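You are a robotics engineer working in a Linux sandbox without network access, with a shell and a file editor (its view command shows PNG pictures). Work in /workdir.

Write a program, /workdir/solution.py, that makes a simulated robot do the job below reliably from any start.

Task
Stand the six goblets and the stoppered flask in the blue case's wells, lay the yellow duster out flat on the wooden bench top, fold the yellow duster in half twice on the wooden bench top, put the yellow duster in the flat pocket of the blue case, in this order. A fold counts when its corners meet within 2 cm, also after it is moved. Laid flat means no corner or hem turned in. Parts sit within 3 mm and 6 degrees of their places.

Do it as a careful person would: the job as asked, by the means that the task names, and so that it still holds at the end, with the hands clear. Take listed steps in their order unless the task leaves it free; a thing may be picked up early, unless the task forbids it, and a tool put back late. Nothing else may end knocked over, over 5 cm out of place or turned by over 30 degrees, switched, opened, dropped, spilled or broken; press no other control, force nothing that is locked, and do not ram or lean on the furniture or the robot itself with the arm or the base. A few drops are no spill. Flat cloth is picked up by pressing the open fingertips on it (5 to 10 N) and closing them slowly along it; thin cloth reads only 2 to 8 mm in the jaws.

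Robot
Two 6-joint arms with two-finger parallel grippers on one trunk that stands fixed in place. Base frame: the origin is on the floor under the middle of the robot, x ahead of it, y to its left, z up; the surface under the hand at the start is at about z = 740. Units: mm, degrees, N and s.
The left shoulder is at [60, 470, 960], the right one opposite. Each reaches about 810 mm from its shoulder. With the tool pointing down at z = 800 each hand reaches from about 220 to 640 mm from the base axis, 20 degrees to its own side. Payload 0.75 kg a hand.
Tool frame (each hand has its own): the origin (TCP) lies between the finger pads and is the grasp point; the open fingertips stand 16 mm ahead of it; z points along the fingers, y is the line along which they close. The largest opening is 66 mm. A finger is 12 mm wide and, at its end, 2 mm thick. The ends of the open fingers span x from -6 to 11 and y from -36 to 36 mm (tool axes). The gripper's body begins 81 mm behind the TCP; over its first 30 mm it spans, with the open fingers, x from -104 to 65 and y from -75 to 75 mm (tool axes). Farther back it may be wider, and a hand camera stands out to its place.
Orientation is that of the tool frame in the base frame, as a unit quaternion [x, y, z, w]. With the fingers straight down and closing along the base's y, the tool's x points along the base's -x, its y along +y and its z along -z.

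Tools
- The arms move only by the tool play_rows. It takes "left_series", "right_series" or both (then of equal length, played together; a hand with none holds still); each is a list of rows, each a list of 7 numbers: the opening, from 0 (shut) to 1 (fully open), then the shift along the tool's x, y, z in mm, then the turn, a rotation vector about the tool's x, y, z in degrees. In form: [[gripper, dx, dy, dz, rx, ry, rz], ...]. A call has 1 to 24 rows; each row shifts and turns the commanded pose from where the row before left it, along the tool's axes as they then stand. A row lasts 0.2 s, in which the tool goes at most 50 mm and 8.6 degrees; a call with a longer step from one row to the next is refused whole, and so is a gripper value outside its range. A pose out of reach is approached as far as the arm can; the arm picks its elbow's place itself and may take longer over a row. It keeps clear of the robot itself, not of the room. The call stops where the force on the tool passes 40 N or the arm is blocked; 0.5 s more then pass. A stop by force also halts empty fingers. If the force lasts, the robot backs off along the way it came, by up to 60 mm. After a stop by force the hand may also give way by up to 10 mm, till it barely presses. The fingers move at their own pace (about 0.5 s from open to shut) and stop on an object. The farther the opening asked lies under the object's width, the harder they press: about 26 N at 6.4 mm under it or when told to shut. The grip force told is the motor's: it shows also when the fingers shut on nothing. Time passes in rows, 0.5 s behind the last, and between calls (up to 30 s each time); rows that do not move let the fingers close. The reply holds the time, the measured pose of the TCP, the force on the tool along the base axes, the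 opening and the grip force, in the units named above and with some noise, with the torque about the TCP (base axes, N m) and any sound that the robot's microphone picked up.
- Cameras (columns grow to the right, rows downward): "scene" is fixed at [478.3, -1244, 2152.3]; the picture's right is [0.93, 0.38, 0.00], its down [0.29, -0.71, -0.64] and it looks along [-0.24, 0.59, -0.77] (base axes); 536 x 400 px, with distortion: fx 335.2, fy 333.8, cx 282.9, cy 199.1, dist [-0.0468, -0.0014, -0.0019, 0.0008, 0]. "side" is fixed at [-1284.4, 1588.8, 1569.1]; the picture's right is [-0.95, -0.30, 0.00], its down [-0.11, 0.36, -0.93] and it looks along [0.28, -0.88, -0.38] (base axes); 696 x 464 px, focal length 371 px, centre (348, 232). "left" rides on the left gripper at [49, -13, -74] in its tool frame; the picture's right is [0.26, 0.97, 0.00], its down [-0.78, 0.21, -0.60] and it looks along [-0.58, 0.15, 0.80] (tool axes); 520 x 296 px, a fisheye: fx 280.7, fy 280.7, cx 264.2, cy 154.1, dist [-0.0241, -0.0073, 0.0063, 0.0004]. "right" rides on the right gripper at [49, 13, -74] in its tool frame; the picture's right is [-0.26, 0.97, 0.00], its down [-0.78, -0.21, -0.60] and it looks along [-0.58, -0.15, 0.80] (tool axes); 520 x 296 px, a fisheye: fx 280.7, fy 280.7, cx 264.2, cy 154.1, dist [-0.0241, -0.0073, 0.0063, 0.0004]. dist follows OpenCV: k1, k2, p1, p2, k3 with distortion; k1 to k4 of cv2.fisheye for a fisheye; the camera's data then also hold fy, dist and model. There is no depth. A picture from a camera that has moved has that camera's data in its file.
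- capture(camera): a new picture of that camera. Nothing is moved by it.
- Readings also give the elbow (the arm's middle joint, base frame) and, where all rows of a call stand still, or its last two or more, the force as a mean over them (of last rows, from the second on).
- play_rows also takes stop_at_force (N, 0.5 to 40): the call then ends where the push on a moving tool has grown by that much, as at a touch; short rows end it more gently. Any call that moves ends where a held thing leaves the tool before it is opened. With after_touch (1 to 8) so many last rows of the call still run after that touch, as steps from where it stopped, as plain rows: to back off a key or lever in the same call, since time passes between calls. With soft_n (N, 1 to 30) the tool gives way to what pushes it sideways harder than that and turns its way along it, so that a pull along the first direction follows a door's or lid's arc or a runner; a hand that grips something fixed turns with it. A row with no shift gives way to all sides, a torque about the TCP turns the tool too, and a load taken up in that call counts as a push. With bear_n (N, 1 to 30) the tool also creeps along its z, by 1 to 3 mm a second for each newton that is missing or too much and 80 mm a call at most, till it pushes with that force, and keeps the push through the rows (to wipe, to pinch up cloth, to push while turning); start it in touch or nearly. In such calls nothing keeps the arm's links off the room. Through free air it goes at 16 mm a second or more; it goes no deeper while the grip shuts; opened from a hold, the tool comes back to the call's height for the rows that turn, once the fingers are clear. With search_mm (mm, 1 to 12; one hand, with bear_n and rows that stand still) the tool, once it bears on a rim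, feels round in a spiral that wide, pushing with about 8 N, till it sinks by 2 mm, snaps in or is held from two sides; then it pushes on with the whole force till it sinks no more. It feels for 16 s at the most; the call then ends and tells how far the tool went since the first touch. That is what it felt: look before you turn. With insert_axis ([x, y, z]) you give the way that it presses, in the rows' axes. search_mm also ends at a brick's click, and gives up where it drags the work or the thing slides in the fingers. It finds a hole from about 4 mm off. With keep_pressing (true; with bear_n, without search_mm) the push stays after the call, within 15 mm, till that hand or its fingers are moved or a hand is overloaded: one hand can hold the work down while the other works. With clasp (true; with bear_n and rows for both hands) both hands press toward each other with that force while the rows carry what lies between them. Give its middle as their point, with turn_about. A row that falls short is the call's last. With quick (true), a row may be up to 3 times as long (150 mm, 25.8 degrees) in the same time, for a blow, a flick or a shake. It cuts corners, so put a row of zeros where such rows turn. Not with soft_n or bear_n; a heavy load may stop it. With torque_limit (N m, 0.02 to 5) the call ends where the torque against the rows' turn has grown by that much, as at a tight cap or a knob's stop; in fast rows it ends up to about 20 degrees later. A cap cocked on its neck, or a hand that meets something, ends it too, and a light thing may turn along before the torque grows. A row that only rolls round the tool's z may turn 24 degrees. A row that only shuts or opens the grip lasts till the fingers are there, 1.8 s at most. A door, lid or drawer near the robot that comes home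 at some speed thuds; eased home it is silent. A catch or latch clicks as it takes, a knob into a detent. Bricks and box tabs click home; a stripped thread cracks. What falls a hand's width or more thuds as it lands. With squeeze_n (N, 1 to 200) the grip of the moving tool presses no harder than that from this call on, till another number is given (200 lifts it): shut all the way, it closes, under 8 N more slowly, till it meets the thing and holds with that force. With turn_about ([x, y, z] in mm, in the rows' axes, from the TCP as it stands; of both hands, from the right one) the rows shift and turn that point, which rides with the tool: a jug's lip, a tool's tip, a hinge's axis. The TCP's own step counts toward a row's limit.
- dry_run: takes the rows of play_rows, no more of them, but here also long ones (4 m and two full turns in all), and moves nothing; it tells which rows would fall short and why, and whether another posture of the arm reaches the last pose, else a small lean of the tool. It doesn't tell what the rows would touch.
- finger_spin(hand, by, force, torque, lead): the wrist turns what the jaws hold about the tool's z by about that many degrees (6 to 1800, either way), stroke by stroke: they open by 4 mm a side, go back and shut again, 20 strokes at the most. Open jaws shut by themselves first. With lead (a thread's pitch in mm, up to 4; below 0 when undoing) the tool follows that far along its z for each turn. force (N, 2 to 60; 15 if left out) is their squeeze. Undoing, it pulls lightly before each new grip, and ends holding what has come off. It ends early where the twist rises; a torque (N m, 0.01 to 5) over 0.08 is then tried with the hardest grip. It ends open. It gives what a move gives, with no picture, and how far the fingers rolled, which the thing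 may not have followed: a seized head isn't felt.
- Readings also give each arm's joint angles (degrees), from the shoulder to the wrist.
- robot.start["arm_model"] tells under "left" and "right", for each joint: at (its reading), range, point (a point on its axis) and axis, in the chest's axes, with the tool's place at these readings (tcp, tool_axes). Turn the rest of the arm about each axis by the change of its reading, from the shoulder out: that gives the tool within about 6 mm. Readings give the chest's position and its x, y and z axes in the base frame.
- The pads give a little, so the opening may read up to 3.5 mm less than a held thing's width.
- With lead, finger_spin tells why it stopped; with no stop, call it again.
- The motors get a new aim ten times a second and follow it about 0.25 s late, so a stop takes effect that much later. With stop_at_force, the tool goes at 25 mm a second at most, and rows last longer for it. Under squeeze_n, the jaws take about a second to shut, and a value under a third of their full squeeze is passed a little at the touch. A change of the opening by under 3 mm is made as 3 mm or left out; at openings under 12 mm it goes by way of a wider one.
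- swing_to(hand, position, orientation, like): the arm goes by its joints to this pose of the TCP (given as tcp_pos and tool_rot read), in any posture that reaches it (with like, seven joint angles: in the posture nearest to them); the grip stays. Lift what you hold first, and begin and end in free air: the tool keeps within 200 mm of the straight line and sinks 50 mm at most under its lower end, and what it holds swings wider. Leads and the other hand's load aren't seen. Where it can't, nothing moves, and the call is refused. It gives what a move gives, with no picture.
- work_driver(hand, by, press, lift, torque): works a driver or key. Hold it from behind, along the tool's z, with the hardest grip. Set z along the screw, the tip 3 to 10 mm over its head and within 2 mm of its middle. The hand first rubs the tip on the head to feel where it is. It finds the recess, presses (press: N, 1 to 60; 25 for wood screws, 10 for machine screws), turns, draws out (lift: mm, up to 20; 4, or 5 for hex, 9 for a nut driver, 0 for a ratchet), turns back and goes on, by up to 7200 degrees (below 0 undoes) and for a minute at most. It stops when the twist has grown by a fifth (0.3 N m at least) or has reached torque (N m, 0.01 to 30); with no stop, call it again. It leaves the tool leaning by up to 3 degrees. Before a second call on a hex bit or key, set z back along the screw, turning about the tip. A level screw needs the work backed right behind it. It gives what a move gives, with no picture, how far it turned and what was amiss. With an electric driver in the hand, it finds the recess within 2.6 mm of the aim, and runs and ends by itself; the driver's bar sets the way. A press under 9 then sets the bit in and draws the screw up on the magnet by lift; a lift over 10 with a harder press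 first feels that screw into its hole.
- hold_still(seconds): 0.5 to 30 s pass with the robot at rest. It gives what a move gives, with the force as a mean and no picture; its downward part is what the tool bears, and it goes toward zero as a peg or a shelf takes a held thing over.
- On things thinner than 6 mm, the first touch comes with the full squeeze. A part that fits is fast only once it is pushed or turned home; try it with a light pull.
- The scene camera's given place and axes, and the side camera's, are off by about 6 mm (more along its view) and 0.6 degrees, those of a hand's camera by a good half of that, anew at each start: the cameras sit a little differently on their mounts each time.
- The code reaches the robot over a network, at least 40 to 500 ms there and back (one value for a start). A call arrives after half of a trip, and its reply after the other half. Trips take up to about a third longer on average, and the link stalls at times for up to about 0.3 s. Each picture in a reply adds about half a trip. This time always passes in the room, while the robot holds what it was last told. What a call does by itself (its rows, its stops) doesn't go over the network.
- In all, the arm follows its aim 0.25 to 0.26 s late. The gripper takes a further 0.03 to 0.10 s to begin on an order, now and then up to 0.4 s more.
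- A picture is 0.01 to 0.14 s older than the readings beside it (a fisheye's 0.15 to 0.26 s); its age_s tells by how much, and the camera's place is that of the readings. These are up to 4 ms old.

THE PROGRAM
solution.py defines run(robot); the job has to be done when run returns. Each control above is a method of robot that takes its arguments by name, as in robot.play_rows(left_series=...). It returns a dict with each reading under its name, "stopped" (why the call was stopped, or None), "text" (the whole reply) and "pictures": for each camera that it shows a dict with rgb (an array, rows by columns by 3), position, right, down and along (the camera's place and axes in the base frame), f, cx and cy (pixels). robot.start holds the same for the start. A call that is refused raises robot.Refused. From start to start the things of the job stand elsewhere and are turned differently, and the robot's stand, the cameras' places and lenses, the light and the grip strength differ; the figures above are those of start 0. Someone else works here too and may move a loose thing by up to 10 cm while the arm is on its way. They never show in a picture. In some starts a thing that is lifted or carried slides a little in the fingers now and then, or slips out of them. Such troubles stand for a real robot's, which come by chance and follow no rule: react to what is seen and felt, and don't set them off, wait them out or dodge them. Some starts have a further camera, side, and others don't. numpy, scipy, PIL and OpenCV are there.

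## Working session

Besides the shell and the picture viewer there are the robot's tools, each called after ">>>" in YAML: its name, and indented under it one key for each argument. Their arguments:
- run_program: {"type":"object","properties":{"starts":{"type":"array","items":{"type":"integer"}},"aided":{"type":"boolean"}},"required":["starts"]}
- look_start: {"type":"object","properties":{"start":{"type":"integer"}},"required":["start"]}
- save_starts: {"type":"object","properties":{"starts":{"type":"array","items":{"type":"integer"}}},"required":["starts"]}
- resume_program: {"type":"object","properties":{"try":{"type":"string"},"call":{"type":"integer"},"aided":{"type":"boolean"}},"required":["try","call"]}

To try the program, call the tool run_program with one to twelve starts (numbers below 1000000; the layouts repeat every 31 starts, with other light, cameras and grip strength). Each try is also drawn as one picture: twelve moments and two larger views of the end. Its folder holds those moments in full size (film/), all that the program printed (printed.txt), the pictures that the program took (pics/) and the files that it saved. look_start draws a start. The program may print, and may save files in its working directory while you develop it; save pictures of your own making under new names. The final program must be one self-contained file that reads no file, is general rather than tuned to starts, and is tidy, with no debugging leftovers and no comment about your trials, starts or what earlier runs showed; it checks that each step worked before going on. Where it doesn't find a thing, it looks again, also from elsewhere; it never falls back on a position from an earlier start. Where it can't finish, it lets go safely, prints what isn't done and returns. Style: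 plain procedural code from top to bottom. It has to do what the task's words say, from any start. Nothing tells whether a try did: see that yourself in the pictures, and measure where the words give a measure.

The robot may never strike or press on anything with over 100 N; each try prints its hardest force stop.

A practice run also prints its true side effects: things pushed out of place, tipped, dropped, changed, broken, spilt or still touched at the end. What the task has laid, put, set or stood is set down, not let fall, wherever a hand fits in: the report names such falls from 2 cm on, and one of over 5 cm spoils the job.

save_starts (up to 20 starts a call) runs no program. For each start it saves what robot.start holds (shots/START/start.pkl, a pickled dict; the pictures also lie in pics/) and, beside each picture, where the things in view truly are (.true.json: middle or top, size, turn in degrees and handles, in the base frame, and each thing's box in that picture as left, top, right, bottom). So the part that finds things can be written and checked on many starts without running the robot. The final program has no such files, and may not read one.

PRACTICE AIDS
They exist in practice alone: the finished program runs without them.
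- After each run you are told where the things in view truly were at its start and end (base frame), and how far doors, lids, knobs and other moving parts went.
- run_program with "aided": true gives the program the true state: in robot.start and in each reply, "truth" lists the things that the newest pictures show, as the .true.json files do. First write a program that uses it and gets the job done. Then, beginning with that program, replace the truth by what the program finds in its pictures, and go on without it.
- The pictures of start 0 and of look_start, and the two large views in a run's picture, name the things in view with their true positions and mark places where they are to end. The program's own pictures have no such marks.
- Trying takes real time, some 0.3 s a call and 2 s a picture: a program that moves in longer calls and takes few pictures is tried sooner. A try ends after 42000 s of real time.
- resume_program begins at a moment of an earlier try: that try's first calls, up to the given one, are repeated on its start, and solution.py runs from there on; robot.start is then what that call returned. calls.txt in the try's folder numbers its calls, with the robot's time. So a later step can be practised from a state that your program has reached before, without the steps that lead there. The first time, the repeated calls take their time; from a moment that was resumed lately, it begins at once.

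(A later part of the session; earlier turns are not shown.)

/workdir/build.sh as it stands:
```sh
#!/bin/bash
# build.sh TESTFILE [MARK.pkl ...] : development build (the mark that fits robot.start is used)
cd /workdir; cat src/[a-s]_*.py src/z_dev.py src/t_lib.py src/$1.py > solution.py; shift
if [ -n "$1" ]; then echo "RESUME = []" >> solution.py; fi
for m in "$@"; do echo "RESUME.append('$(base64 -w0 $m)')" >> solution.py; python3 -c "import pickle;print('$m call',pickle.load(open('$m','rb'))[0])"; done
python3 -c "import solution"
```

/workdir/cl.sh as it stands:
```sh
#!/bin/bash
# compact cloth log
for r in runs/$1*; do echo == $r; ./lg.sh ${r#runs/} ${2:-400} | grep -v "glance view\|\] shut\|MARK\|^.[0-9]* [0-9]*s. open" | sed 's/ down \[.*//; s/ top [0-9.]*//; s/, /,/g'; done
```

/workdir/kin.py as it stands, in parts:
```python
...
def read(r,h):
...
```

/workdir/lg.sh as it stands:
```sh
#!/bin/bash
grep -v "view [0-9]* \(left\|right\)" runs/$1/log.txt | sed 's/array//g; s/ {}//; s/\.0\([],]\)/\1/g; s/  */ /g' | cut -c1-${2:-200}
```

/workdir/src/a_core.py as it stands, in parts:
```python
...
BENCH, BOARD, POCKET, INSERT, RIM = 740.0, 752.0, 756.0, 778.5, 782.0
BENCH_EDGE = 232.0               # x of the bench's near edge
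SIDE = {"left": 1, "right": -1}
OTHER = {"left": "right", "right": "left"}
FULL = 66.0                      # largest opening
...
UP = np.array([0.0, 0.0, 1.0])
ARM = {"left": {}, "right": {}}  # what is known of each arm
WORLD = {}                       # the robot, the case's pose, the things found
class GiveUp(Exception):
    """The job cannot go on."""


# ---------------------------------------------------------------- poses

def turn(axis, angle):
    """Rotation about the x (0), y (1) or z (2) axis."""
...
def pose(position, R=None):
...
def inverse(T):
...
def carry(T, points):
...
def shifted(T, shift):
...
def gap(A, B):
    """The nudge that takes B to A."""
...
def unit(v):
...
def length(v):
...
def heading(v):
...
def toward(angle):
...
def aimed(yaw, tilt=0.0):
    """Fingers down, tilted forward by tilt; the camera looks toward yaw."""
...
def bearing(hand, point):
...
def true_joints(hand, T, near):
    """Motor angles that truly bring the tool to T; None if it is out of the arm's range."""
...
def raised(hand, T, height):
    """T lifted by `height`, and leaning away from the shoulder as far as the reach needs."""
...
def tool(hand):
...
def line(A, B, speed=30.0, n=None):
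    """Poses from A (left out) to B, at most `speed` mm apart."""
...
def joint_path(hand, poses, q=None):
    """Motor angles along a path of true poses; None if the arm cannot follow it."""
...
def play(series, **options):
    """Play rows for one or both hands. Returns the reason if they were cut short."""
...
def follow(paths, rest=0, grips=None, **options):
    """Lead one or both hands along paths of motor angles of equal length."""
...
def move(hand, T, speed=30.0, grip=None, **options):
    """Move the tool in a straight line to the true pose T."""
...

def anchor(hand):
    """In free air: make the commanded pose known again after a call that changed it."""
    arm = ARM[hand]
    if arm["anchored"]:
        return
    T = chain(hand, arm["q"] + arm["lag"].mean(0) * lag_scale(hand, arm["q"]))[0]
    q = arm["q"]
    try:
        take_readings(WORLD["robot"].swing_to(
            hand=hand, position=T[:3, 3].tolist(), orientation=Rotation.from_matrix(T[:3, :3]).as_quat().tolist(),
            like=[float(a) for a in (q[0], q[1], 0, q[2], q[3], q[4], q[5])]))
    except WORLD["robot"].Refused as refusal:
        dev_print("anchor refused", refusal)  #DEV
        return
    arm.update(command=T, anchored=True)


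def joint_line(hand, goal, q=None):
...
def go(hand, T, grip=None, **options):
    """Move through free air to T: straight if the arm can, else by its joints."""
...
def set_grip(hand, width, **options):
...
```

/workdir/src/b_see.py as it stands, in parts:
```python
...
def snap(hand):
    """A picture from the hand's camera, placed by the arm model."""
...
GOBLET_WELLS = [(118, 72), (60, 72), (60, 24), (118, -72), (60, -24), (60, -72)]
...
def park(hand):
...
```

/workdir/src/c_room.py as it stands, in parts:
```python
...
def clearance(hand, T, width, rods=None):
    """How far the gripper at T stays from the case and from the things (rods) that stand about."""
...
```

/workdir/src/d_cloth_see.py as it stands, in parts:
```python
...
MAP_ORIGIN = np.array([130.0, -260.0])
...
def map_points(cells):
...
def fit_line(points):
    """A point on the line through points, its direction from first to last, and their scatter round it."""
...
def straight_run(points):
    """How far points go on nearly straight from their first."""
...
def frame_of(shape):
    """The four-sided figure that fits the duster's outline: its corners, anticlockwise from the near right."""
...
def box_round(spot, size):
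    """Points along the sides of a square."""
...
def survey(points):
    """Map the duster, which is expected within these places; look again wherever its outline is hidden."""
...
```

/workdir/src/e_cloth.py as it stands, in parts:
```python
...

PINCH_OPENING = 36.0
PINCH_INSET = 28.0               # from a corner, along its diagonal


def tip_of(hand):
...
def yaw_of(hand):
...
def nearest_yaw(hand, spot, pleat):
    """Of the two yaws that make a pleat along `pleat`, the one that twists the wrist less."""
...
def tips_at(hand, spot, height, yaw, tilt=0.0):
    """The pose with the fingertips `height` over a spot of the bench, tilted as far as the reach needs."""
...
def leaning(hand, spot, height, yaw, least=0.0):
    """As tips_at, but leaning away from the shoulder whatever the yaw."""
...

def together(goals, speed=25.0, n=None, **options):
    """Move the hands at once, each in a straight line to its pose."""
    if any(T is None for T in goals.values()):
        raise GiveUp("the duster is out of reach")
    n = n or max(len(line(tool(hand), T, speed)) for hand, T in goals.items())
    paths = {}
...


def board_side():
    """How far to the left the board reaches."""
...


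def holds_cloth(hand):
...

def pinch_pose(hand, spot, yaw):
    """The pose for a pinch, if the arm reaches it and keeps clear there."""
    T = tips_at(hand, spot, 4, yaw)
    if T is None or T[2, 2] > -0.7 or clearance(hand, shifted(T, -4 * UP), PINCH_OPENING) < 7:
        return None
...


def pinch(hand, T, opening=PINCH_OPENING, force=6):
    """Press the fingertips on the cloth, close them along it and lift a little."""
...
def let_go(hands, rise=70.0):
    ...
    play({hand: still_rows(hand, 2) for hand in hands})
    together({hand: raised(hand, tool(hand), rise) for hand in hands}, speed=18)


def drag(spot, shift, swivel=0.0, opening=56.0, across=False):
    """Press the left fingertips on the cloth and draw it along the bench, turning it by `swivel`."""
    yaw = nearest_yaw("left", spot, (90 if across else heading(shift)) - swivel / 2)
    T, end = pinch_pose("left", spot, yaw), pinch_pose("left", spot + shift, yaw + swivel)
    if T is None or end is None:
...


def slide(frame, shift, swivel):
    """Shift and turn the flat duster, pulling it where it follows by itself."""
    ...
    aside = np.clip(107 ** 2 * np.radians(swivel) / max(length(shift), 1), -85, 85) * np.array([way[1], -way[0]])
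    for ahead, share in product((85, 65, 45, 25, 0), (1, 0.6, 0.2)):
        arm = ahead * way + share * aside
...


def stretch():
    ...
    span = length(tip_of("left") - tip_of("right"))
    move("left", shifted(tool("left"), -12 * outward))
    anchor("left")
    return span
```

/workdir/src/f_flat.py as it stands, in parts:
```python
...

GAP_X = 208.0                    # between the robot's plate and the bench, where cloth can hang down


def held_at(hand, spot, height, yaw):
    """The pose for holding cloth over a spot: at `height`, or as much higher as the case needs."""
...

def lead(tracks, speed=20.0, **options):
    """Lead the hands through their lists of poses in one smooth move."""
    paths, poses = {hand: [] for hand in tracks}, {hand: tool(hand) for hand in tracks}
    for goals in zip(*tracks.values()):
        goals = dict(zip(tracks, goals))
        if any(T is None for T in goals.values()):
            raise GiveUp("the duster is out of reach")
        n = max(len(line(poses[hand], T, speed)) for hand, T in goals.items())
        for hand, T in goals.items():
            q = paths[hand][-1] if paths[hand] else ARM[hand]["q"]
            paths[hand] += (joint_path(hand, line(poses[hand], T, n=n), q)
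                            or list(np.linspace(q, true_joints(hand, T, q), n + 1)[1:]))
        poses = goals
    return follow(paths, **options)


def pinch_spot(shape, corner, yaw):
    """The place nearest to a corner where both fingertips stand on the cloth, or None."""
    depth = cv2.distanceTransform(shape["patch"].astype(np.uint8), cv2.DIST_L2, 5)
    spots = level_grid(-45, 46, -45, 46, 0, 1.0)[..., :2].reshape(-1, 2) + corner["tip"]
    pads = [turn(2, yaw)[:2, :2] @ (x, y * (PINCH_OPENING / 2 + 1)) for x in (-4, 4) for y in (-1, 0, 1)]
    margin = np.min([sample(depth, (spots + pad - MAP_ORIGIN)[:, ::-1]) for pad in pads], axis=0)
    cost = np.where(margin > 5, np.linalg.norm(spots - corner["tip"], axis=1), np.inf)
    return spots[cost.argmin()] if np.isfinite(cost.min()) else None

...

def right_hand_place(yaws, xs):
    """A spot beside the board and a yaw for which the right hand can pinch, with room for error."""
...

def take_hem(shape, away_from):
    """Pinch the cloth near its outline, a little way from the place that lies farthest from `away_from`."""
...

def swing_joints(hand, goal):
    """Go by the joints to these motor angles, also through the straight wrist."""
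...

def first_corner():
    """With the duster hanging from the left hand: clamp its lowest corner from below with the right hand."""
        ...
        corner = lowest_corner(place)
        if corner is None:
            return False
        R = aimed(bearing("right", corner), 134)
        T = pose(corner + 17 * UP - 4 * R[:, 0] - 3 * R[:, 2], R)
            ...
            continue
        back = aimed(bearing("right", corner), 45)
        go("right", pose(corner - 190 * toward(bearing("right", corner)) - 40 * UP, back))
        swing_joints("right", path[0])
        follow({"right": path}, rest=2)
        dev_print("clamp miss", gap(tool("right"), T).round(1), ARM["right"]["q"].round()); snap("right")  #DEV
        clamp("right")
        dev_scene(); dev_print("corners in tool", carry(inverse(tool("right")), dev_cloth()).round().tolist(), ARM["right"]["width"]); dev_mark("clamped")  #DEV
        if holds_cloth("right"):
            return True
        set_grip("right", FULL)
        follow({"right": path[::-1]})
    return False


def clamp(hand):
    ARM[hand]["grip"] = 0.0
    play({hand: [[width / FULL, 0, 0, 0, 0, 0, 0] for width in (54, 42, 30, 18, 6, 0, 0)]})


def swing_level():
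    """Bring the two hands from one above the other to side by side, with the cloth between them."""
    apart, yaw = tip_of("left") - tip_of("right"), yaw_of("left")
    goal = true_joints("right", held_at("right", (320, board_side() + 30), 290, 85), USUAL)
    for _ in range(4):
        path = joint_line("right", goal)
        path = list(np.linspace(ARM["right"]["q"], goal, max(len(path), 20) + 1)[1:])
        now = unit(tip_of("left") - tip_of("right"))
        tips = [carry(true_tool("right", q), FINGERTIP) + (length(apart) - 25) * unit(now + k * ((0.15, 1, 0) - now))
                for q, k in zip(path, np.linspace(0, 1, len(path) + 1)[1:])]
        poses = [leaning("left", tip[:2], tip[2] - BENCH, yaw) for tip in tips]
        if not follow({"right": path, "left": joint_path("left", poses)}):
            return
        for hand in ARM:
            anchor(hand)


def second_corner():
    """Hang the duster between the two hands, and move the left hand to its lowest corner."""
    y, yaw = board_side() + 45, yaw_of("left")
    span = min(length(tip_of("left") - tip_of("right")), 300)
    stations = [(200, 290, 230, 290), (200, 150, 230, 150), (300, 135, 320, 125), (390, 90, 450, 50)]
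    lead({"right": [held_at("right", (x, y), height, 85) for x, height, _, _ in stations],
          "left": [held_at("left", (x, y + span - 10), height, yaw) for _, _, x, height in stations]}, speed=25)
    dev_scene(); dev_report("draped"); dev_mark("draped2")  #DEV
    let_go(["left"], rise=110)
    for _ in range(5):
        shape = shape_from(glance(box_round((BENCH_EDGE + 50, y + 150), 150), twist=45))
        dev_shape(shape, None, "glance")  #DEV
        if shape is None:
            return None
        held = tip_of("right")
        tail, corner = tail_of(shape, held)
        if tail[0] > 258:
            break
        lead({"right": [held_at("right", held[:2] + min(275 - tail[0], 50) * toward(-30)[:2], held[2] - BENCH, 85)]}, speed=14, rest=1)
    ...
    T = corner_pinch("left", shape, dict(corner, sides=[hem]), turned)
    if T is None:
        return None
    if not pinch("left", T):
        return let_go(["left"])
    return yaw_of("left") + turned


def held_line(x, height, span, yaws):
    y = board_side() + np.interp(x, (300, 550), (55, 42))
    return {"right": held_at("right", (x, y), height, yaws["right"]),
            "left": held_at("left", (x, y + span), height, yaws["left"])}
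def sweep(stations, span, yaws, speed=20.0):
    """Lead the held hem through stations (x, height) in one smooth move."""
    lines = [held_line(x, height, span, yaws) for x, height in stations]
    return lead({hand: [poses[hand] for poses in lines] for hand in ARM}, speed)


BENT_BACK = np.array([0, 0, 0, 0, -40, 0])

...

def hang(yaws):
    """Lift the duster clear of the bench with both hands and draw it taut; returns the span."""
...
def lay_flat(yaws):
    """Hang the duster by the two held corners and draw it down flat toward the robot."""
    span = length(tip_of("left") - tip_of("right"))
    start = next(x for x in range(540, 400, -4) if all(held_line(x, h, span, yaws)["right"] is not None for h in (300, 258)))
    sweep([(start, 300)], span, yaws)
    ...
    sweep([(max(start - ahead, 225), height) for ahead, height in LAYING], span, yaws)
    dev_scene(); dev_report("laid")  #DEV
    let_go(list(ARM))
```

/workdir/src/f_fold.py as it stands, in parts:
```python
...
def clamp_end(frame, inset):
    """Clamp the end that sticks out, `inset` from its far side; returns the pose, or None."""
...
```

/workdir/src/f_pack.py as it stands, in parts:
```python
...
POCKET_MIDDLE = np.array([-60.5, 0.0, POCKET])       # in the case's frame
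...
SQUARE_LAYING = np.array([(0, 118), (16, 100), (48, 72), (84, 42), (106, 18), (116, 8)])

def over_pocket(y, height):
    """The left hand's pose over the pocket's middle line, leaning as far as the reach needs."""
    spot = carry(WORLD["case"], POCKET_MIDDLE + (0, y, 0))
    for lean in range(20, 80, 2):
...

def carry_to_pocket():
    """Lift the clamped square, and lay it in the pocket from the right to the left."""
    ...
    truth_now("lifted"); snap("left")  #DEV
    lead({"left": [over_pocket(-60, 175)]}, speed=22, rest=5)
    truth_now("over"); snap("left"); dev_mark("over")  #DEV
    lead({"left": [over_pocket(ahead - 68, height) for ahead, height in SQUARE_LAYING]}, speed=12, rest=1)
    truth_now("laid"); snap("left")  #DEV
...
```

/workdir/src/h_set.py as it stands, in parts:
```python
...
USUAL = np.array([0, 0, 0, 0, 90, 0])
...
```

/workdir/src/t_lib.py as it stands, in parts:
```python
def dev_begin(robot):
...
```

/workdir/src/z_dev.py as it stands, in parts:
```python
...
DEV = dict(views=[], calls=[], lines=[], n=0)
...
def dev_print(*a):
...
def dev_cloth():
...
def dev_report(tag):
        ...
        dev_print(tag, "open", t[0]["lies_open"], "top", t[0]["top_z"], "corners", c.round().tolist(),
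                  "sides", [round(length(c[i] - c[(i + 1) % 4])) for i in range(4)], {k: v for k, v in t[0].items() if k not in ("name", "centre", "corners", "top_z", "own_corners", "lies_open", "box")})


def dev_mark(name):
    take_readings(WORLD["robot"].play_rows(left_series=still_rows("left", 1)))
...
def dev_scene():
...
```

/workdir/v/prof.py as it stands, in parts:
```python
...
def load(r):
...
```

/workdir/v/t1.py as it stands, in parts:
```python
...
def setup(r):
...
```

View /workdir/v/a.png

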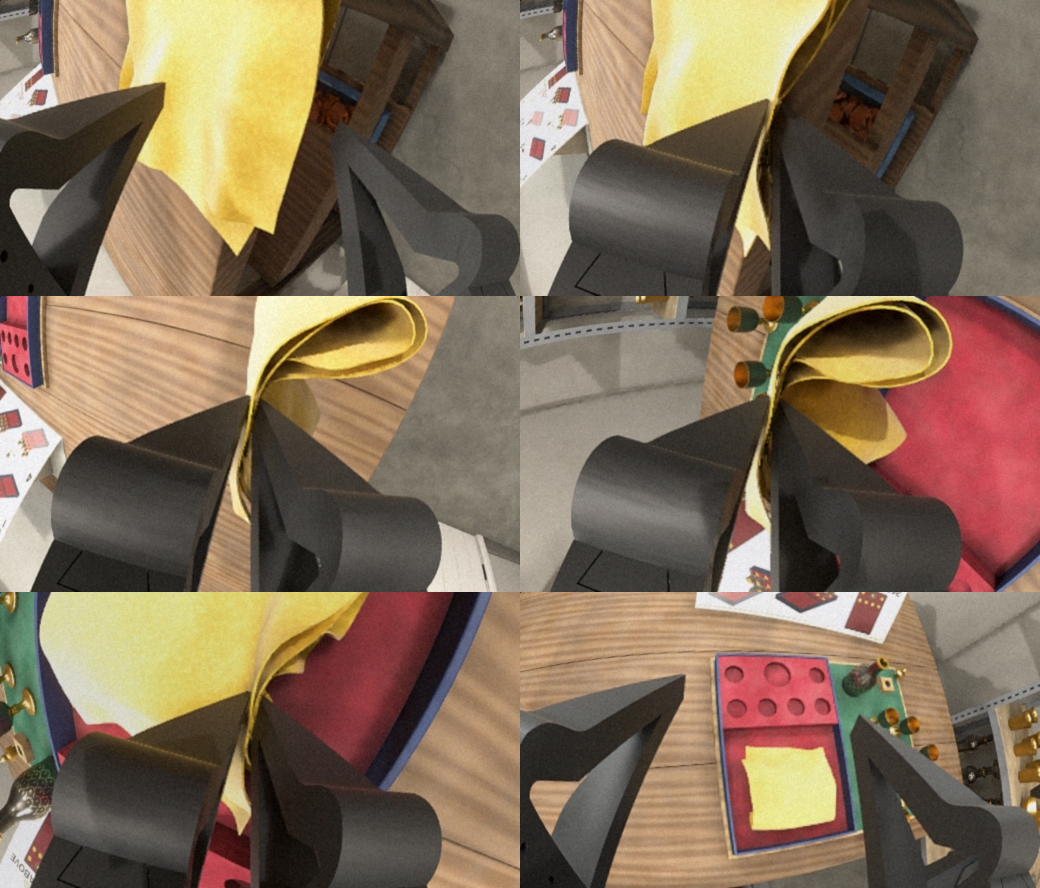

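```bash
cd /workdir
python3 - <<'E'
p='src/f_pack.py'; s=open(p).read()
s=s.replace("def over_pocket(y, height):","def over_pocket(x, y, height):").replace("POCKET_MIDDLE + (0, y, 0)","POCKET_MIDDLE + (x, y, 0)")
s=s.replace("def carry_to_pocket():","def carry_to_pocket(x):").replace("over_pocket(-60, 175)","over_pocket(x, -55, 185)").replace("over_pocket(ahead - 68, height)","over_pocket(x, ahead - 64, height)")
open(p,'w').write(s)
E
cat > src/t_pack.py <<'E'

def main(robot):
    dev_begin(robot)
    frame = WORLD["frame"]
    if not clamp_end(frame, 42): return
    carry_to_pocket(33)
    shape = survey(box_round(carry(WORLD["case"], POCKET_MIDDLE), 200)); dev_report("packed")
    dev_print("frame", frame_of(shape).round().tolist(), carry(WORLD["case"], POCKET_MIDDLE).round()); dev_mark("packed")
E
./build.sh t_pack runs/057_start0/mark_atend2.pkl && cd v && cat > r9.py <<'E'
from t1 import *
for run,dy in (("055_start0",0),):
    d=setup(run)
    for y,h in [(-55,185)]+[(a-64,h) for a,h in SQUARE_LAYING]:
        T=over_pocket(33,y,h)
        q=true_joints("left",T,USUAL)
        print(y,h,round(np.degrees(np.arccos(-T[2,2]))),None if q is None else q.round(), round(clearance("left",T,16,[(carry(WORLD["case"],[x,y,768]),carry(WORLD["case"],[x,y,829]),17) for x,y in GOBLET_WELLS]),1))
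E
python3 r9.py
```

```text
runs/057_start0/mark_atend2.pkl call 230
-55 185 60 [51. 55. 41. 53. 41. 24.] 97.4
-64 118 60 [52. 62. 41. 58. 37. 17.] 42.2
-48 100 54 [52. 61. 43. 50. 39. 22.] 36.3
-16 72 42 [52. 60. 44. 35. 45. 33.] 42.5
20 42 30 [52. 60. 44. 23. 52. 41.] 37.0
42 18 22 [52. 63. 41. 16. 58. 45.] 14.3
52 8 20 [52. 63. 43. 15. 58. 45.] 4.6
```

>>> resume_program:
  try: "057_start0"
  call: 230
  aided: true

```text
start 0: the program ran to its end; ended at 505 s after 23 calls; force stops 0; side effects: none; picture: runs/058_start0/film.png
truly, at the start (base frame, mm): small goblet middle [298.0, -294.0, 782.0], turned -166.0 degrees; small goblet middle [320.0, -360.0, 782.0], turned -90.0 degrees; small goblet middle [403.0, -401.0, 782.0], turned -44.0 degrees; small goblet middle [371.0, -333.0, 782.0], turned 104.0 degrees; small goblet middle [476.0, -309.0, 782.0], turned 21.0 degrees; small goblet middle [460.0, -360.0, 782.0], turned -90.0 degrees; engraved flask middle [555.0, -275.0, 805.0], turned -90.0 degrees; flask stopper middle [586.0, -402.0, 771.0], turned -147.0 degrees; yellow duster middle [487.0, 283.0, 756.0], its own corners [[417.0, 275.0, 741.0], [419.0, 335.0, 764.0], [610.0, 336.0, 741.0], [460.0, 209.0, 745.0]], 25% lying open; wooden bench top top [630.0, 10.0, 740.0], turned 90.0 degrees; flat pocket of the blue case top [384.0, -117.0, 756.0], turned 90.0 degrees; goblet set board middle [445.0, -210.0, 753.0], turned -90.0 degrees; blue presentation case middle [445.0, -117.0, 767.0], turned -90.0 degrees; goblet set leaflet middle [797.0, -202.0, 873.0], turned -97.0 degrees
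truly, at the end (base frame, mm): small goblet middle [298.0, -294.0, 782.0], turned -166.0 degrees; small goblet middle [320.0, -360.0, 782.0], turned -90.0 degrees; small goblet middle [403.0, -401.0, 782.0], turned -44.0 degrees; small goblet middle [371.0, -333.0, 782.0], turned 104.0 degrees; small goblet middle [476.0, -309.0, 782.0], turned 21.0 degrees; small goblet middle [460.0, -360.0, 782.0], turned -90.0 degrees; engraved flask middle [555.0, -275.0, 805.0], turned -90.0 degrees; flask stopper middle [586.0, -402.0, 771.0], turned -147.0 degrees; yellow duster middle [395.0, -115.0, 764.0], its own corners [[442.0, -42.0, 758.0], [425.0, -31.0, 758.0], [454.0, -40.0, 761.0], [431.0, -40.0, 758.0]], 25% lying open; wooden bench top top [630.0, 10.0, 740.0], turned 90.0 degrees; flat pocket of the blue case top [384.0, -117.0, 756.0], turned 90.0 degrees; blue presentation case middle [445.0, -117.0, 767.0], turned -90.0 degrees; goblet set board middle [445.0, -210.0, 753.0], turned -90.0 degrees
```

```bash
cd /workdir && ./cl.sh 058 | cut -c1-200; python3 - <<'E'
import pickle, numpy as np, cv2
d=pickle.load(open('runs/058_start0/log.pkl','rb'))
V=d['views']
ims=[V[k]['rgb'] for k in (2,3,4,len(V)-1)]
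cv2.imwrite('v/a.png',np.vstack([np.hstack(ims[:2]),np.hstack(ims[2:4])])[...,::-1])
E
```

```text
== runs/058_start0
[232 461s] clamp [-0.2 0.4 -0.4 0.1 -0. -0.1] [-39. 49. 88. 35. 77. -59.]
[233 461s] before open 0.26 corners [[436,632,739],[422,643,738],[447,634,746],[426,636,738]] sides [17,27,23,11]
[235 468s] tip [412.5 617.1 743. ] 6.7 [1. 1.4 4.3]
[235 468s] clamped open 0.26 corners [[436,629,745],[418,644,764],[446,628,756],[425,630,750]] sides [30,32,22,12]
[237 473s] lifted open 0.12 corners [[436,511,946],[417,517,972],[446,509,956],[426,513,952]] sides [33,34,21,12]
[241 482s] over open 0.14 corners [[440,-155,940],[420,-135,956],[449,-151,949],[429,-151,943]] sides [32,34,21,12]
[245 488s] laid open 0.23 corners [[438,-51,779],[419,-50,805],[448,-55,788],[428,-55,785]] sides [32,34,20,12]
[252 504s] map view 5 n 1 area 20142.0 open 0.25
[252 504s] packed open 0.25 corners [[434,-34,758],[417,-23,758],[446,-32,761],[423,-32,758]] sides [20,31,23,11]
[252 504s] frame [[325,-207],[469,-170],[445,-18],[324,-58]] [ 378. -110. 756.]
[253 505s] real time 110
```

View /workdir/v/a.png

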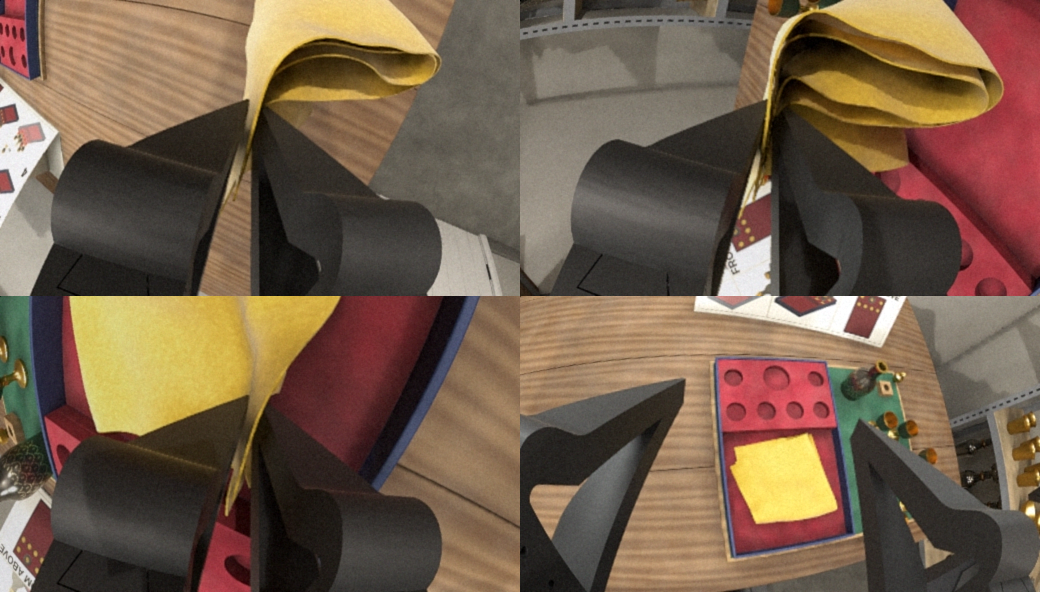

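```bash
cd /workdir
grep -h "stopped:\|refused" runs/04[6-9]*/log.txt runs/05*/log.txt | cut -c1-150 | head -20; ./cl.sh 046 | cut -c1-170 | head -40; sed -n '/^def stand_set/,$p' src/h_set.py; grep -n "rods" src/h_set.py src/g_set_see.py | head -20
```

```text
[68 124s] anchor refused it found no way there; nothing moved
[143 276s] stopped: stopped in row 7 (left hand): the held thing left the tool; the commanded pose is now the measured one
== runs/046_start0
[29 40s] map view 11 n 1 area 20128.0 open 0.25
[33 47s] pinch left [523. 331. 744.] yaw 10 tilt 0
[44 75s] lowest [ 343. 107. 1156.] 1154.0 stem [ 348. 115. 1175.] 380
[44 75s] truth open 0.12 corners [[354,103,1144],[393,156,1185],[429,192,1361],[419,75,1253]] sides [78,183,160,130]
[47 84s] clamp miss [ 1.3 0.5 -0. -0.3 0. 0.1] [ 64. 37. 78. -3. -70. 1.]
[50 87s] corners in tool [[7,-4,-35],[31,-29,52],[-60,-39,211],[-59,-84,59]] 1.6
[53 94s] level open 0.13 corners [[322,8,1080],[314,145,855],[419,235,1013],[340,164,888]] sides [263,210,164,248]
[56 100s] draped open 0.3 corners [[393,25,877],[272,164,741],[516,236,765],[328,186,741]] sides [229,256,196,220]
[60 106s] tail [273. 167.] held [389. 45. 826.] (([273.,167.]),102,-14,[184,79])
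[61 106s] C open 0.39 corners [[392,30,876],[271,166,741],[523,242,741],[326,181,741]] sides [227,264,206,213]
[61 106s] real time 215
== runs/046_start5
[33 44s] map view 13 n 1 area 21112.0 open 0.28
[37 52s] pinch left [512. 414. 744.] yaw 5 tilt 0
[48 76s] lowest [ 325. 105. 1099.] 1097.0 stem [ 325. 107. 1119.] 541
[48 76s] truth open 0.12 corners [[326,105,1089],[376,184,1205],[415,165,1400],[461,154,1199]] sides [149,200,207,181]
[51 85s] clamp miss [ 1.1 2.2 -0.7 -0.4 -0.2 -0. ] [ 65. 41. 84. -1. -79. 3.]
[54 88s] corners in tool [[10,-2,-24],[-3,-19,128],[-143,-59,265],[16,-98,139]] 1.7
[56 94s] level open 0.2 corners [[318,97,1065],[340,297,890],[400,353,1027],[371,237,863]] sides [267,160,203,252]
[59 100s] draped open 0.32 corners [[389,114,864],[309,306,741],[495,357,787],[325,260,741]] sides [241,198,201,201]
[63 106s] tail [308. 302.] held [394. 137. 829.] (([308.,301.]),102,-10,[34,53])
[64 106s] C open 0.36 corners [[389,115,864],[308,302,741],[510,344,741],[324,258,741]] sides [237,206,205,199]
[64 106s] real time 193
def stand_set():
    """Stand the goblets and the flask in their wells and the stopper in the flask."""
    things, searches = survey_set(), 0
    for _ in range(32):
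        dev_mark("set%d" % _)  #DEV
        if sum(bool(thing.get("home")) for thing in things) == len(PLACES) + 1:
            dev_print("SET DONE")  #DEV
            return
        job = next_job(things)
        if job is None:
            searches += 1
            if searches > 3:
                break
            things = survey_set(SET_VIEWS + MORE_VIEWS[::(-1) ** searches])
            continue
        try:
            things = transfer(*job) or survey_set()
        except GiveUp as trouble:
            dev_print("trouble", trouble)  #DEV
            if ARM["right"]["grip"] == 0 and holding():
                raise
            things = survey_set()
        WORLD["in vain"].append(job[2])
    raise GiveUp("not all of the goblets, the flask and its stopper could be found and reached")
src/h_set.py:20:def rods_of(things):
src/h_set.py:25:def rods_about(things, but=None):
src/h_set.py:28:    return [(block, block + 14 * UP, 19)] + rods_of([thing for thing in things if thing is not but])
src/h_set.py:46:def room_for(points, rods):
src/h_set.py:47:    return min(rod_distance(points, *rod).min() for rod in rods)
src/h_set.py:75:def best_turn(T, grip, turns, width, rods):
src/h_set.py:82:            room = clearance("right", at, width, rods)
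src/h_set.py:83:            if room > 2 and min(clearance("right", P, width, rods) for P in poses[:2]) > 3:
src/h_set.py:94:        rods = rods_about(things, thing)
src/h_set.py:95:        if room_for(carry(goal, skin(thing["kind"]))[-24:], rods) < 0:
src/h_set.py:99:                placings[grip.tobytes()] = best_turn(goal, grip, ANY_TURN, after, rods)
src/h_set.py:103:                more, at = best_turn(thing["T"], grip, ANY_TURN if is_upright(thing["T"]) else [0], before, rods)
src/h_set.py:113:    rods = rods_about(things)
src/h_set.py:114:    spots = sorted(spots, key=lambda spot: -min(room_for(spot[None] + 10 * UP, rods), 90) + 0.1 * abs(spot[0] - 450))[:3]
src/h_set.py:137:def travel(T, rods, load=None):
src/h_set.py:146:        return min(clearance("right", P, width, rods), case_distance(points).min(), points[:, 2].min() - BENCH,
src/h_set.py:147:                   room_for(points, rods))
src/h_set.py:185:            travel(T, WORLD.get("rods") or rods_about([]))
src/h_set.py:194:    WORLD["rods"] = rods_about(things)
src/h_set.py:203:    travel(backed_off(at), rods_about(others + [thing]))
```

```bash
cd /workdir && python3 - <<'E'
def sub(p, *pairs):
    s=open(p).read()
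    for a,b in pairs:
        assert s.count(a)==1,(p,a,s.count(a))
        s=s.replace(a,b)
    open(p,'w').write(s)

sub('src/a_core.py',('''    """The job cannot go on."""
''','''    """The job cannot go on."""


class Mishap(Exception):
    """A step with the duster has not worked, and it has to be spread out anew."""
'''))

s=open('src/e_cloth.py').read()
a=s.index("def together("); b=s.index("def board_side")
s=s[:a]+s[b:]
s=s.replace('''def pinch_pose(hand, spot, yaw):
    """The pose for a pinch, if the arm reaches it and keeps clear there."""
    T = tips_at(hand, spot, 4, yaw)
''','''def lead(tracks, speed=20.0, **options):
    """Lead the hands through their lists of poses in one smooth move, and check that they keep their hold."""
    paths, poses = {hand: [] for hand in tracks}, {hand: tool(hand) for hand in tracks}
    holders = [hand for hand in ARM if holds_cloth(hand)]
    for goals in zip(*tracks.values()):
        goals = dict(zip(tracks, goals))
        if any(T is None or true_joints(hand, T, USUAL) is None for hand, T in goals.items()):
            raise Mishap("the duster is out of reach")
        n = max(len(line(poses[hand], T, speed)) for hand, T in goals.items())
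        for hand, T in goals.items():
            q = paths[hand][-1] if paths[hand] else ARM[hand]["q"]
            paths[hand] += (joint_path(hand, line(poses[hand], T, n=n), q)
                            or list(np.linspace(q, true_joints(hand, T, q), n + 1)[1:]))
        poses = goals
    why = follow(paths, **options)
    if holders and (why or not all(map(holds_cloth, holders))):
        raise Mishap(why or "the duster slipped out")


def pinch_pose(hand, spot, yaw, floor=BENCH):
    """The pose for a pinch, if the arm reaches it and keeps clear there."""
    T = tips_at(hand, spot, floor - BENCH + 4, yaw)
''')
s=s.replace("clearance(hand, shifted(T, -4 * UP), PINCH_OPENING) < 7:","clearance(hand, shifted(T, (-4 if floor == BENCH else 4) * UP), PINCH_OPENING) < 7:")
s=s.replace('''    anchor(hand)
    return holds_cloth(hand)
''','''    anchor(hand)
    if not holds_cloth(hand):
        raise Mishap("a pinch missed")
''')
s=s.replace("together({hand: raised(hand, tool(hand), rise) for hand in hands}, speed=18)","lead({hand: [raised(hand, tool(hand), rise)] for hand in hands}, speed=18)")
s=s.replace("def drag(spot, shift, swivel=0.0, opening=56.0, across=False):","def drag(spot, shift, swivel=0.0, opening=56.0, across=False, floor=BENCH):")
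s=s.replace('T, end = pinch_pose("left", spot, yaw), pinch_pose("left", spot + shift, yaw + swivel)','T, end = pinch_pose("left", spot, yaw, floor), pinch_pose("left", spot + shift, yaw + swivel, floor)')
s=s.replace("for ahead, share in product((85, 65, 45, 25, 0), (1, 0.6, 0.2)):","for ahead, share in product((135, 110, 85, 65, 45, 25, 0), (1, 0.6, 0.2)):")
s=s.replace('''    move("left", shifted(tool("left"), -12 * outward))
''','''    lead({"left": [shifted(tool("left"), -12 * outward)]})
''')
s=s.replace('''PINCH_OPENING = 36.0
PINCH_INSET = 28.0               # from a corner, along its diagonal
''','''DUSTER = 278.0                   # length of its sides
PINCH_OPENING = 36.0
''')
s+='''

def clamp(hand):
    ARM[hand]["grip"] = 0.0
    play({hand: [[width / FULL, 0, 0, 0, 0, 0, 0] for width in (54, 42, 30, 18, 6, 0, 0)]})
    return holds_cloth(hand)


def swing_joints(hand, goal):
    """Go by the joints to these motor angles, also through the straight wrist."""
    for _ in range(4):
        anchor(hand)
        if not follow({hand: joint_line(hand, goal)}, rest=1):
            return


def free_middle():
    """The middle of the free part of the bench."""
    return np.array([420.0, board_side() + 225])


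def withdraw(hand):
    """Open a hand wherever it is, and take it up and aside."""
    set_grip(hand, 40 if tip_of(hand)[2] < RIM + 30 else FULL)
    if tip_of(hand)[2] < 950:
        lead({hand: [raised(hand, tool(hand), 960 - tip_of(hand)[2])]}, speed=25)
    if ARM[hand]["q"][4] < 12:
        swing_joints(hand, true_joints(hand, pose([300, 430 * SIDE[hand], 1010], aimed(0)), USUAL))
    park(hand)


def put_duster_down():
    """Whichever hand holds the duster lowers it onto the bench; both hands go clear."""
    holder = next((hand for hand in ARM if holds_cloth(hand)), "left")
    withdraw(OTHER[holder])
    if holds_cloth("left"):
        spot, yaw = free_middle(), np.clip(yaw_of("left"), -90, 45)
        stations = [(tip_of("left")[:2], 400), (spot - (40, 0), 400), (spot - (40, 0), 250), (spot + (90, 30), 40)]
        lead({"left": [leaning("left", place, height, yaw) for place, height in stations]}, speed=25)
    elif holds_cloth("right"):
        y = board_side() + 80
        swing_joints("right", true_joints("right", held_at("right", (300, y), 380, 75), USUAL))
        lead({"right": [held_at("right", (x, y), height, 75) for x, height in ((300, 250), (370, 130), (340, 50))]}, speed=25)
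    withdraw(holder)
'''
open('src/e_cloth.py','w').write(s)

s=open('src/f_flat.py').read()
def cut(s,a,b):
    i=s.index(a); j=s.index(b,i+1); return s[:i]+s[j:]
s=cut(s,"def lead(","def pinch_spot")
s=cut(s,"def right_hand_place","def take_hem")
s=cut(s,"def swing_joints","def first_corner")
s=cut(s,"def clamp(","def swing_level")
s=s.replace('''GAP_X = 208.0                    # between the robot's plate and the bench, where cloth can hang down
''','''BENT_BACK = np.array([0, 0, 0, 0, -40, 0])       # a wrist that points the fingers up

# How far the hands are ahead of the lower hem, and how high, while hanging cloth comes to lie on the bench.
LAYING = np.array([(0, 258), (37, 226), (86, 188), (158, 122), (218, 58), (242, 30), (290, 22)])
''')
i=s.rindex("BENT_BACK = "); j=s.index("def hang(")
s=s[:i]+s[j:]
i=s.index("def take_hem"); j=s.index("def first_corner")
s=s[:i]+'''def take_hem(shape, skip):
    """Pinch the cloth near its outline, a little way from one of the places that stand out farthest."""
    outline = shape["outline"]
    out = gaussian_filter1d(np.linalg.norm(outline - shape["middle"], axis=1), 3, mode="wrap")
    lobes = np.flatnonzero(out == maximum_filter1d(out, 61, mode="wrap"))
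    depth = cv2.distanceTransform(shape["patch"].astype(np.uint8), cv2.DIST_L2, 5)
    for far in np.roll(lobes[np.argsort(-out[lobes])][:4], -skip):
        sides = [outline[(far + s * np.arange(4, 130)) % len(outline)] for s in (1, -1)]
        runs = [straight_run(side) for side in sides]
        for k in np.argsort(runs)[::-1]:
            for at in range(int(np.clip(runs[k] - 14, 55, 85)), 30, -10):
                middle, along, _ = fit_line(sides[k][at - 12:at + 12])
                spot = middle + 26 * (1 - 2 * k) * np.array([-along[1], along[0]])
                T = pinch_pose("left", spot, nearest_yaw("left", spot, heading(along)))
                if T is not None and depth[tuple(np.rint(spot - MAP_ORIGIN).astype(int))] > 21 and spot[0] > BENCH_EDGE + 25:
                    return pinch("left", T)
    spots = map_points(np.argwhere(depth > min(20, 0.7 * depth.max()))[::150])
    for spot in spots[np.argsort(np.linalg.norm(spots - free_middle(), axis=1))]:
        T = pinch_pose("left", spot, bearing("left", spot))
        if T is not None:
            return pinch("left", T)
    raise GiveUp("the duster lies out of reach")


'''+s[j:]
s=s.replace('''        if corner is None:
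            return False
        R = aimed''','''        if corner is None:
            break
        R = aimed''')
s=s.replace('''        dev_print("clamp miss", gap(tool("right"), T).round(1), ARM["right"]["q"].round()); snap("right")  #DEV
        clamp("right")
        dev_scene(); dev_print("corners in tool", carry(inverse(tool("right")), dev_cloth()).round().tolist(), ARM["right"]["width"]); dev_mark("clamped")  #DEV
        if holds_cloth("right"):
            return True
        set_grip("right", FULL)
        follow({"right": path[::-1]})
    return False
''','''        if clamp("right"):
            dev_print("corners in tool", carry(inverse(tool("right")), dev_now()).round().tolist(), ARM["right"]["width"])  #DEV
            return
        set_grip("right", FULL)
        follow({"right": path[::-1]})
        swing_joints("right", true_joints("right", beside, USUAL))
    raise Mishap("the hanging duster's lowest corner was missed")
''')
s=s.replace('''        back = aimed(bearing("right", corner), 45)
        go("right", pose(corner - 190 * toward(bearing("right", corner)) - 40 * UP, back))
''','''        beside = pose(corner - 190 * toward(bearing("right", corner)) - 40 * UP, aimed(bearing("right", corner), 45))
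        go("right", beside)
''')
s=s.replace('''        if not follow({"right": path, "left": joint_path("left", poses)}):
            return
        for hand in ARM:
            anchor(hand)
''','''        beside = None if any(T is None for T in poses) else joint_path("left", poses)
        if beside is None or not all(map(holds_cloth, ARM)):
            break
        if not follow({"right": path, "left": beside}):
            return
        for hand in ARM:
            anchor(hand)
    raise Mishap("the hands could not be brought level")
''')
s=s.replace('''    dev_scene(); dev_report("draped"); dev_mark("draped2")  #DEV
''','''    dev_now("draped")  #DEV
''')
s=s.replace('''        if shape is None:
            return None
        held =''','''        if shape is None or shape["doubtful"].all():
            raise Mishap("the draped duster was not seen")
        held =''')
s=s.replace('''    if corner is None:
        return None
    hem =''','''    if corner is None:
        raise Mishap("no corner trails behind the draped duster")
    hem =''')
s=s.replace('''    if T is None:
        return None
    if not pinch("left", T):
        return let_go(["left"])
    return yaw_of''','''    if T is None:
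        raise Mishap("the trailing corner is out of reach")
    pinch("left", T)
    return yaw_of''')
s=s.replace('''def held_line(x, height, span, yaws):
    y = board_side() + np.interp(x, (300, 550), (55, 42))
''','''def held_line(span, yaws, x, height, aside=0.0):
    y = board_side() + np.interp(x, (300, 550), (55, 42)) + aside
''')
s=s.replace('''through stations (x, height) in one smooth move."""
    lines = [held_line(x, height, span, yaws) for x, height in stations]
    return lead(''','''through stations (x, height, and perhaps a shift to the left) in one smooth move."""
    lines = [held_line(span, yaws, *station) for station in stations]
    lead(''')
s=s.replace("held_line(x, h, span, yaws)","held_line(span, yaws, x, h)")
s=s.replace('''    dev_scene(); dev_report("laid")  #DEV
''','')
s+='''

def spread(shape, skip):
    """Find two neighbouring corners by letting the duster hang, and lay it out by them."""
    take_hem(shape, skip)
    first_corner()
    swing_level()
    for _ in range(3):
        yaws = {"left": second_corner(), "right": 85}
        span = hang(yaws)
        dev_now("hung %d" % span)  #DEV
        if 0.68 * DUSTER < span < DUSTER:
            lay_flat(yaws)
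            return park("right")
    raise Mishap("no two neighbouring corners were found")


def sides_of(frame):
    return np.linalg.norm(np.roll(frame, -1, 0) - frame, axis=1)


def dents_of(shape, frame):
    """How far the outline stays short of each corner of its frame."""
    return np.array([np.linalg.norm(shape["outline"] - corner, axis=1).min() for corner in frame])


def lies_flat(shape, slack=0.0):
    """Whether the outline is a full square, with no corner or hem missing."""
    frame = frame_of(shape)
    hollow = max(cv2.pointPolygonTest(frame.astype(np.float32), tuple(point), True) for point in shape["outline"][::4])
    dev_print("flat?", round(shape["area"]), "sides", sides_of(frame).round(), "dents", dents_of(shape, frame).round(1), "hollow", round(hollow, 1), "doubt", shape["doubtful"].sum())  #DEV
    return (shape["area"] > 0.955 * DUSTER ** 2 - 150 * slack and sides_of(frame).min() > DUSTER - 11 - slack / 2
            and max(dents_of(shape, frame).max(), hollow) < 7.5 + slack)


def iron(shape):
    """Draw the duster along the bench away from its worst corner, which unrolls what is tucked under."""
    areas = []
    while shape is not None and shape["area"] > 0.7 * DUSTER ** 2 and not lies_flat(shape):
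        areas.append(shape["area"])
        if len(areas) > 9 or len(areas) > 4 and areas[-1] < areas[-5] + 400:
            break
        frame = frame_of(shape)
        dents, middle = dents_of(shape, frame), frame.mean(0)
        shift = 58 * unit(middle - frame[dents.argmax() if dents.max() > 7.5 else len(areas) % 4])
        low, high = (frame + shift).min(0), (frame + shift).max(0)
        if low[0] < BENCH_EDGE - 10 or low[1] < board_side() + 15 or high[0] > 680 or high[1] > board_side() + 560:
            shift = free_middle() - shift / 2 - middle
        slide(frame, shift, 0)
        shape = survey(box_round(middle + shift, 320))
        dev_report("ironed")  #DEV
    return shape


def find_duster():
    """Map the duster wherever it lies on the bench."""
    for offset in ((30, 0), (220, 50), (30, 250), (30, -280)):
        shape = survey(box_round(free_middle() + offset, 380))
        if shape is not None:
            return shape
    raise GiveUp("the duster was not found on the bench")
'''
open('src/f_flat.py','w').write(s)

sub('src/z_dev.py',('''def dev_mark(name):''','''def dev_now(tag=None):
    dev_scene()
    if tag: dev_report(tag)
    return dev_cloth()


def dev_mark(name):'''),
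('''[round(length(c[i] - c[(i + 1) % 4])) for i in range(4)], {k''','''[round(length(c[i] - c[(i + 1) % 4])) for i in range(4)] + [round(length(c[i] - c[i + 2])) for i in range(2)], {k'''))
E
grep -n "USUAL =" src/*.py; cat cl.sh build.sh
```

```text
src/h_set.py:17:USUAL = np.array([0, 0, 0, 0, 90, 0])
#!/bin/bash
# compact cloth log
for r in runs/$1*; do echo == $r; ./lg.sh ${r#runs/} ${2:-400} | grep -v "glance view\|\] shut\|MARK\|^.[0-9]* [0-9]*s. open" | sed 's/ down \[.*//; s/ top [0-9.]*//; s/, /,/g'; done
#!/bin/bash
# build.sh TESTFILE [MARK.pkl ...] : development build (the mark that fits robot.start is used)
cd /workdir; cat src/[a-s]_*.py src/z_dev.py src/t_lib.py src/$1.py > solution.py; shift
if [ -n "$1" ]; then echo "RESUME = []" >> solution.py; fi
for m in "$@"; do echo "RESUME.append('$(base64 -w0 $m)')" >> solution.py; python3 -c "import pickle;print('$m call',pickle.load(open('$m','rb'))[0])"; done
python3 -c "import solution"
```

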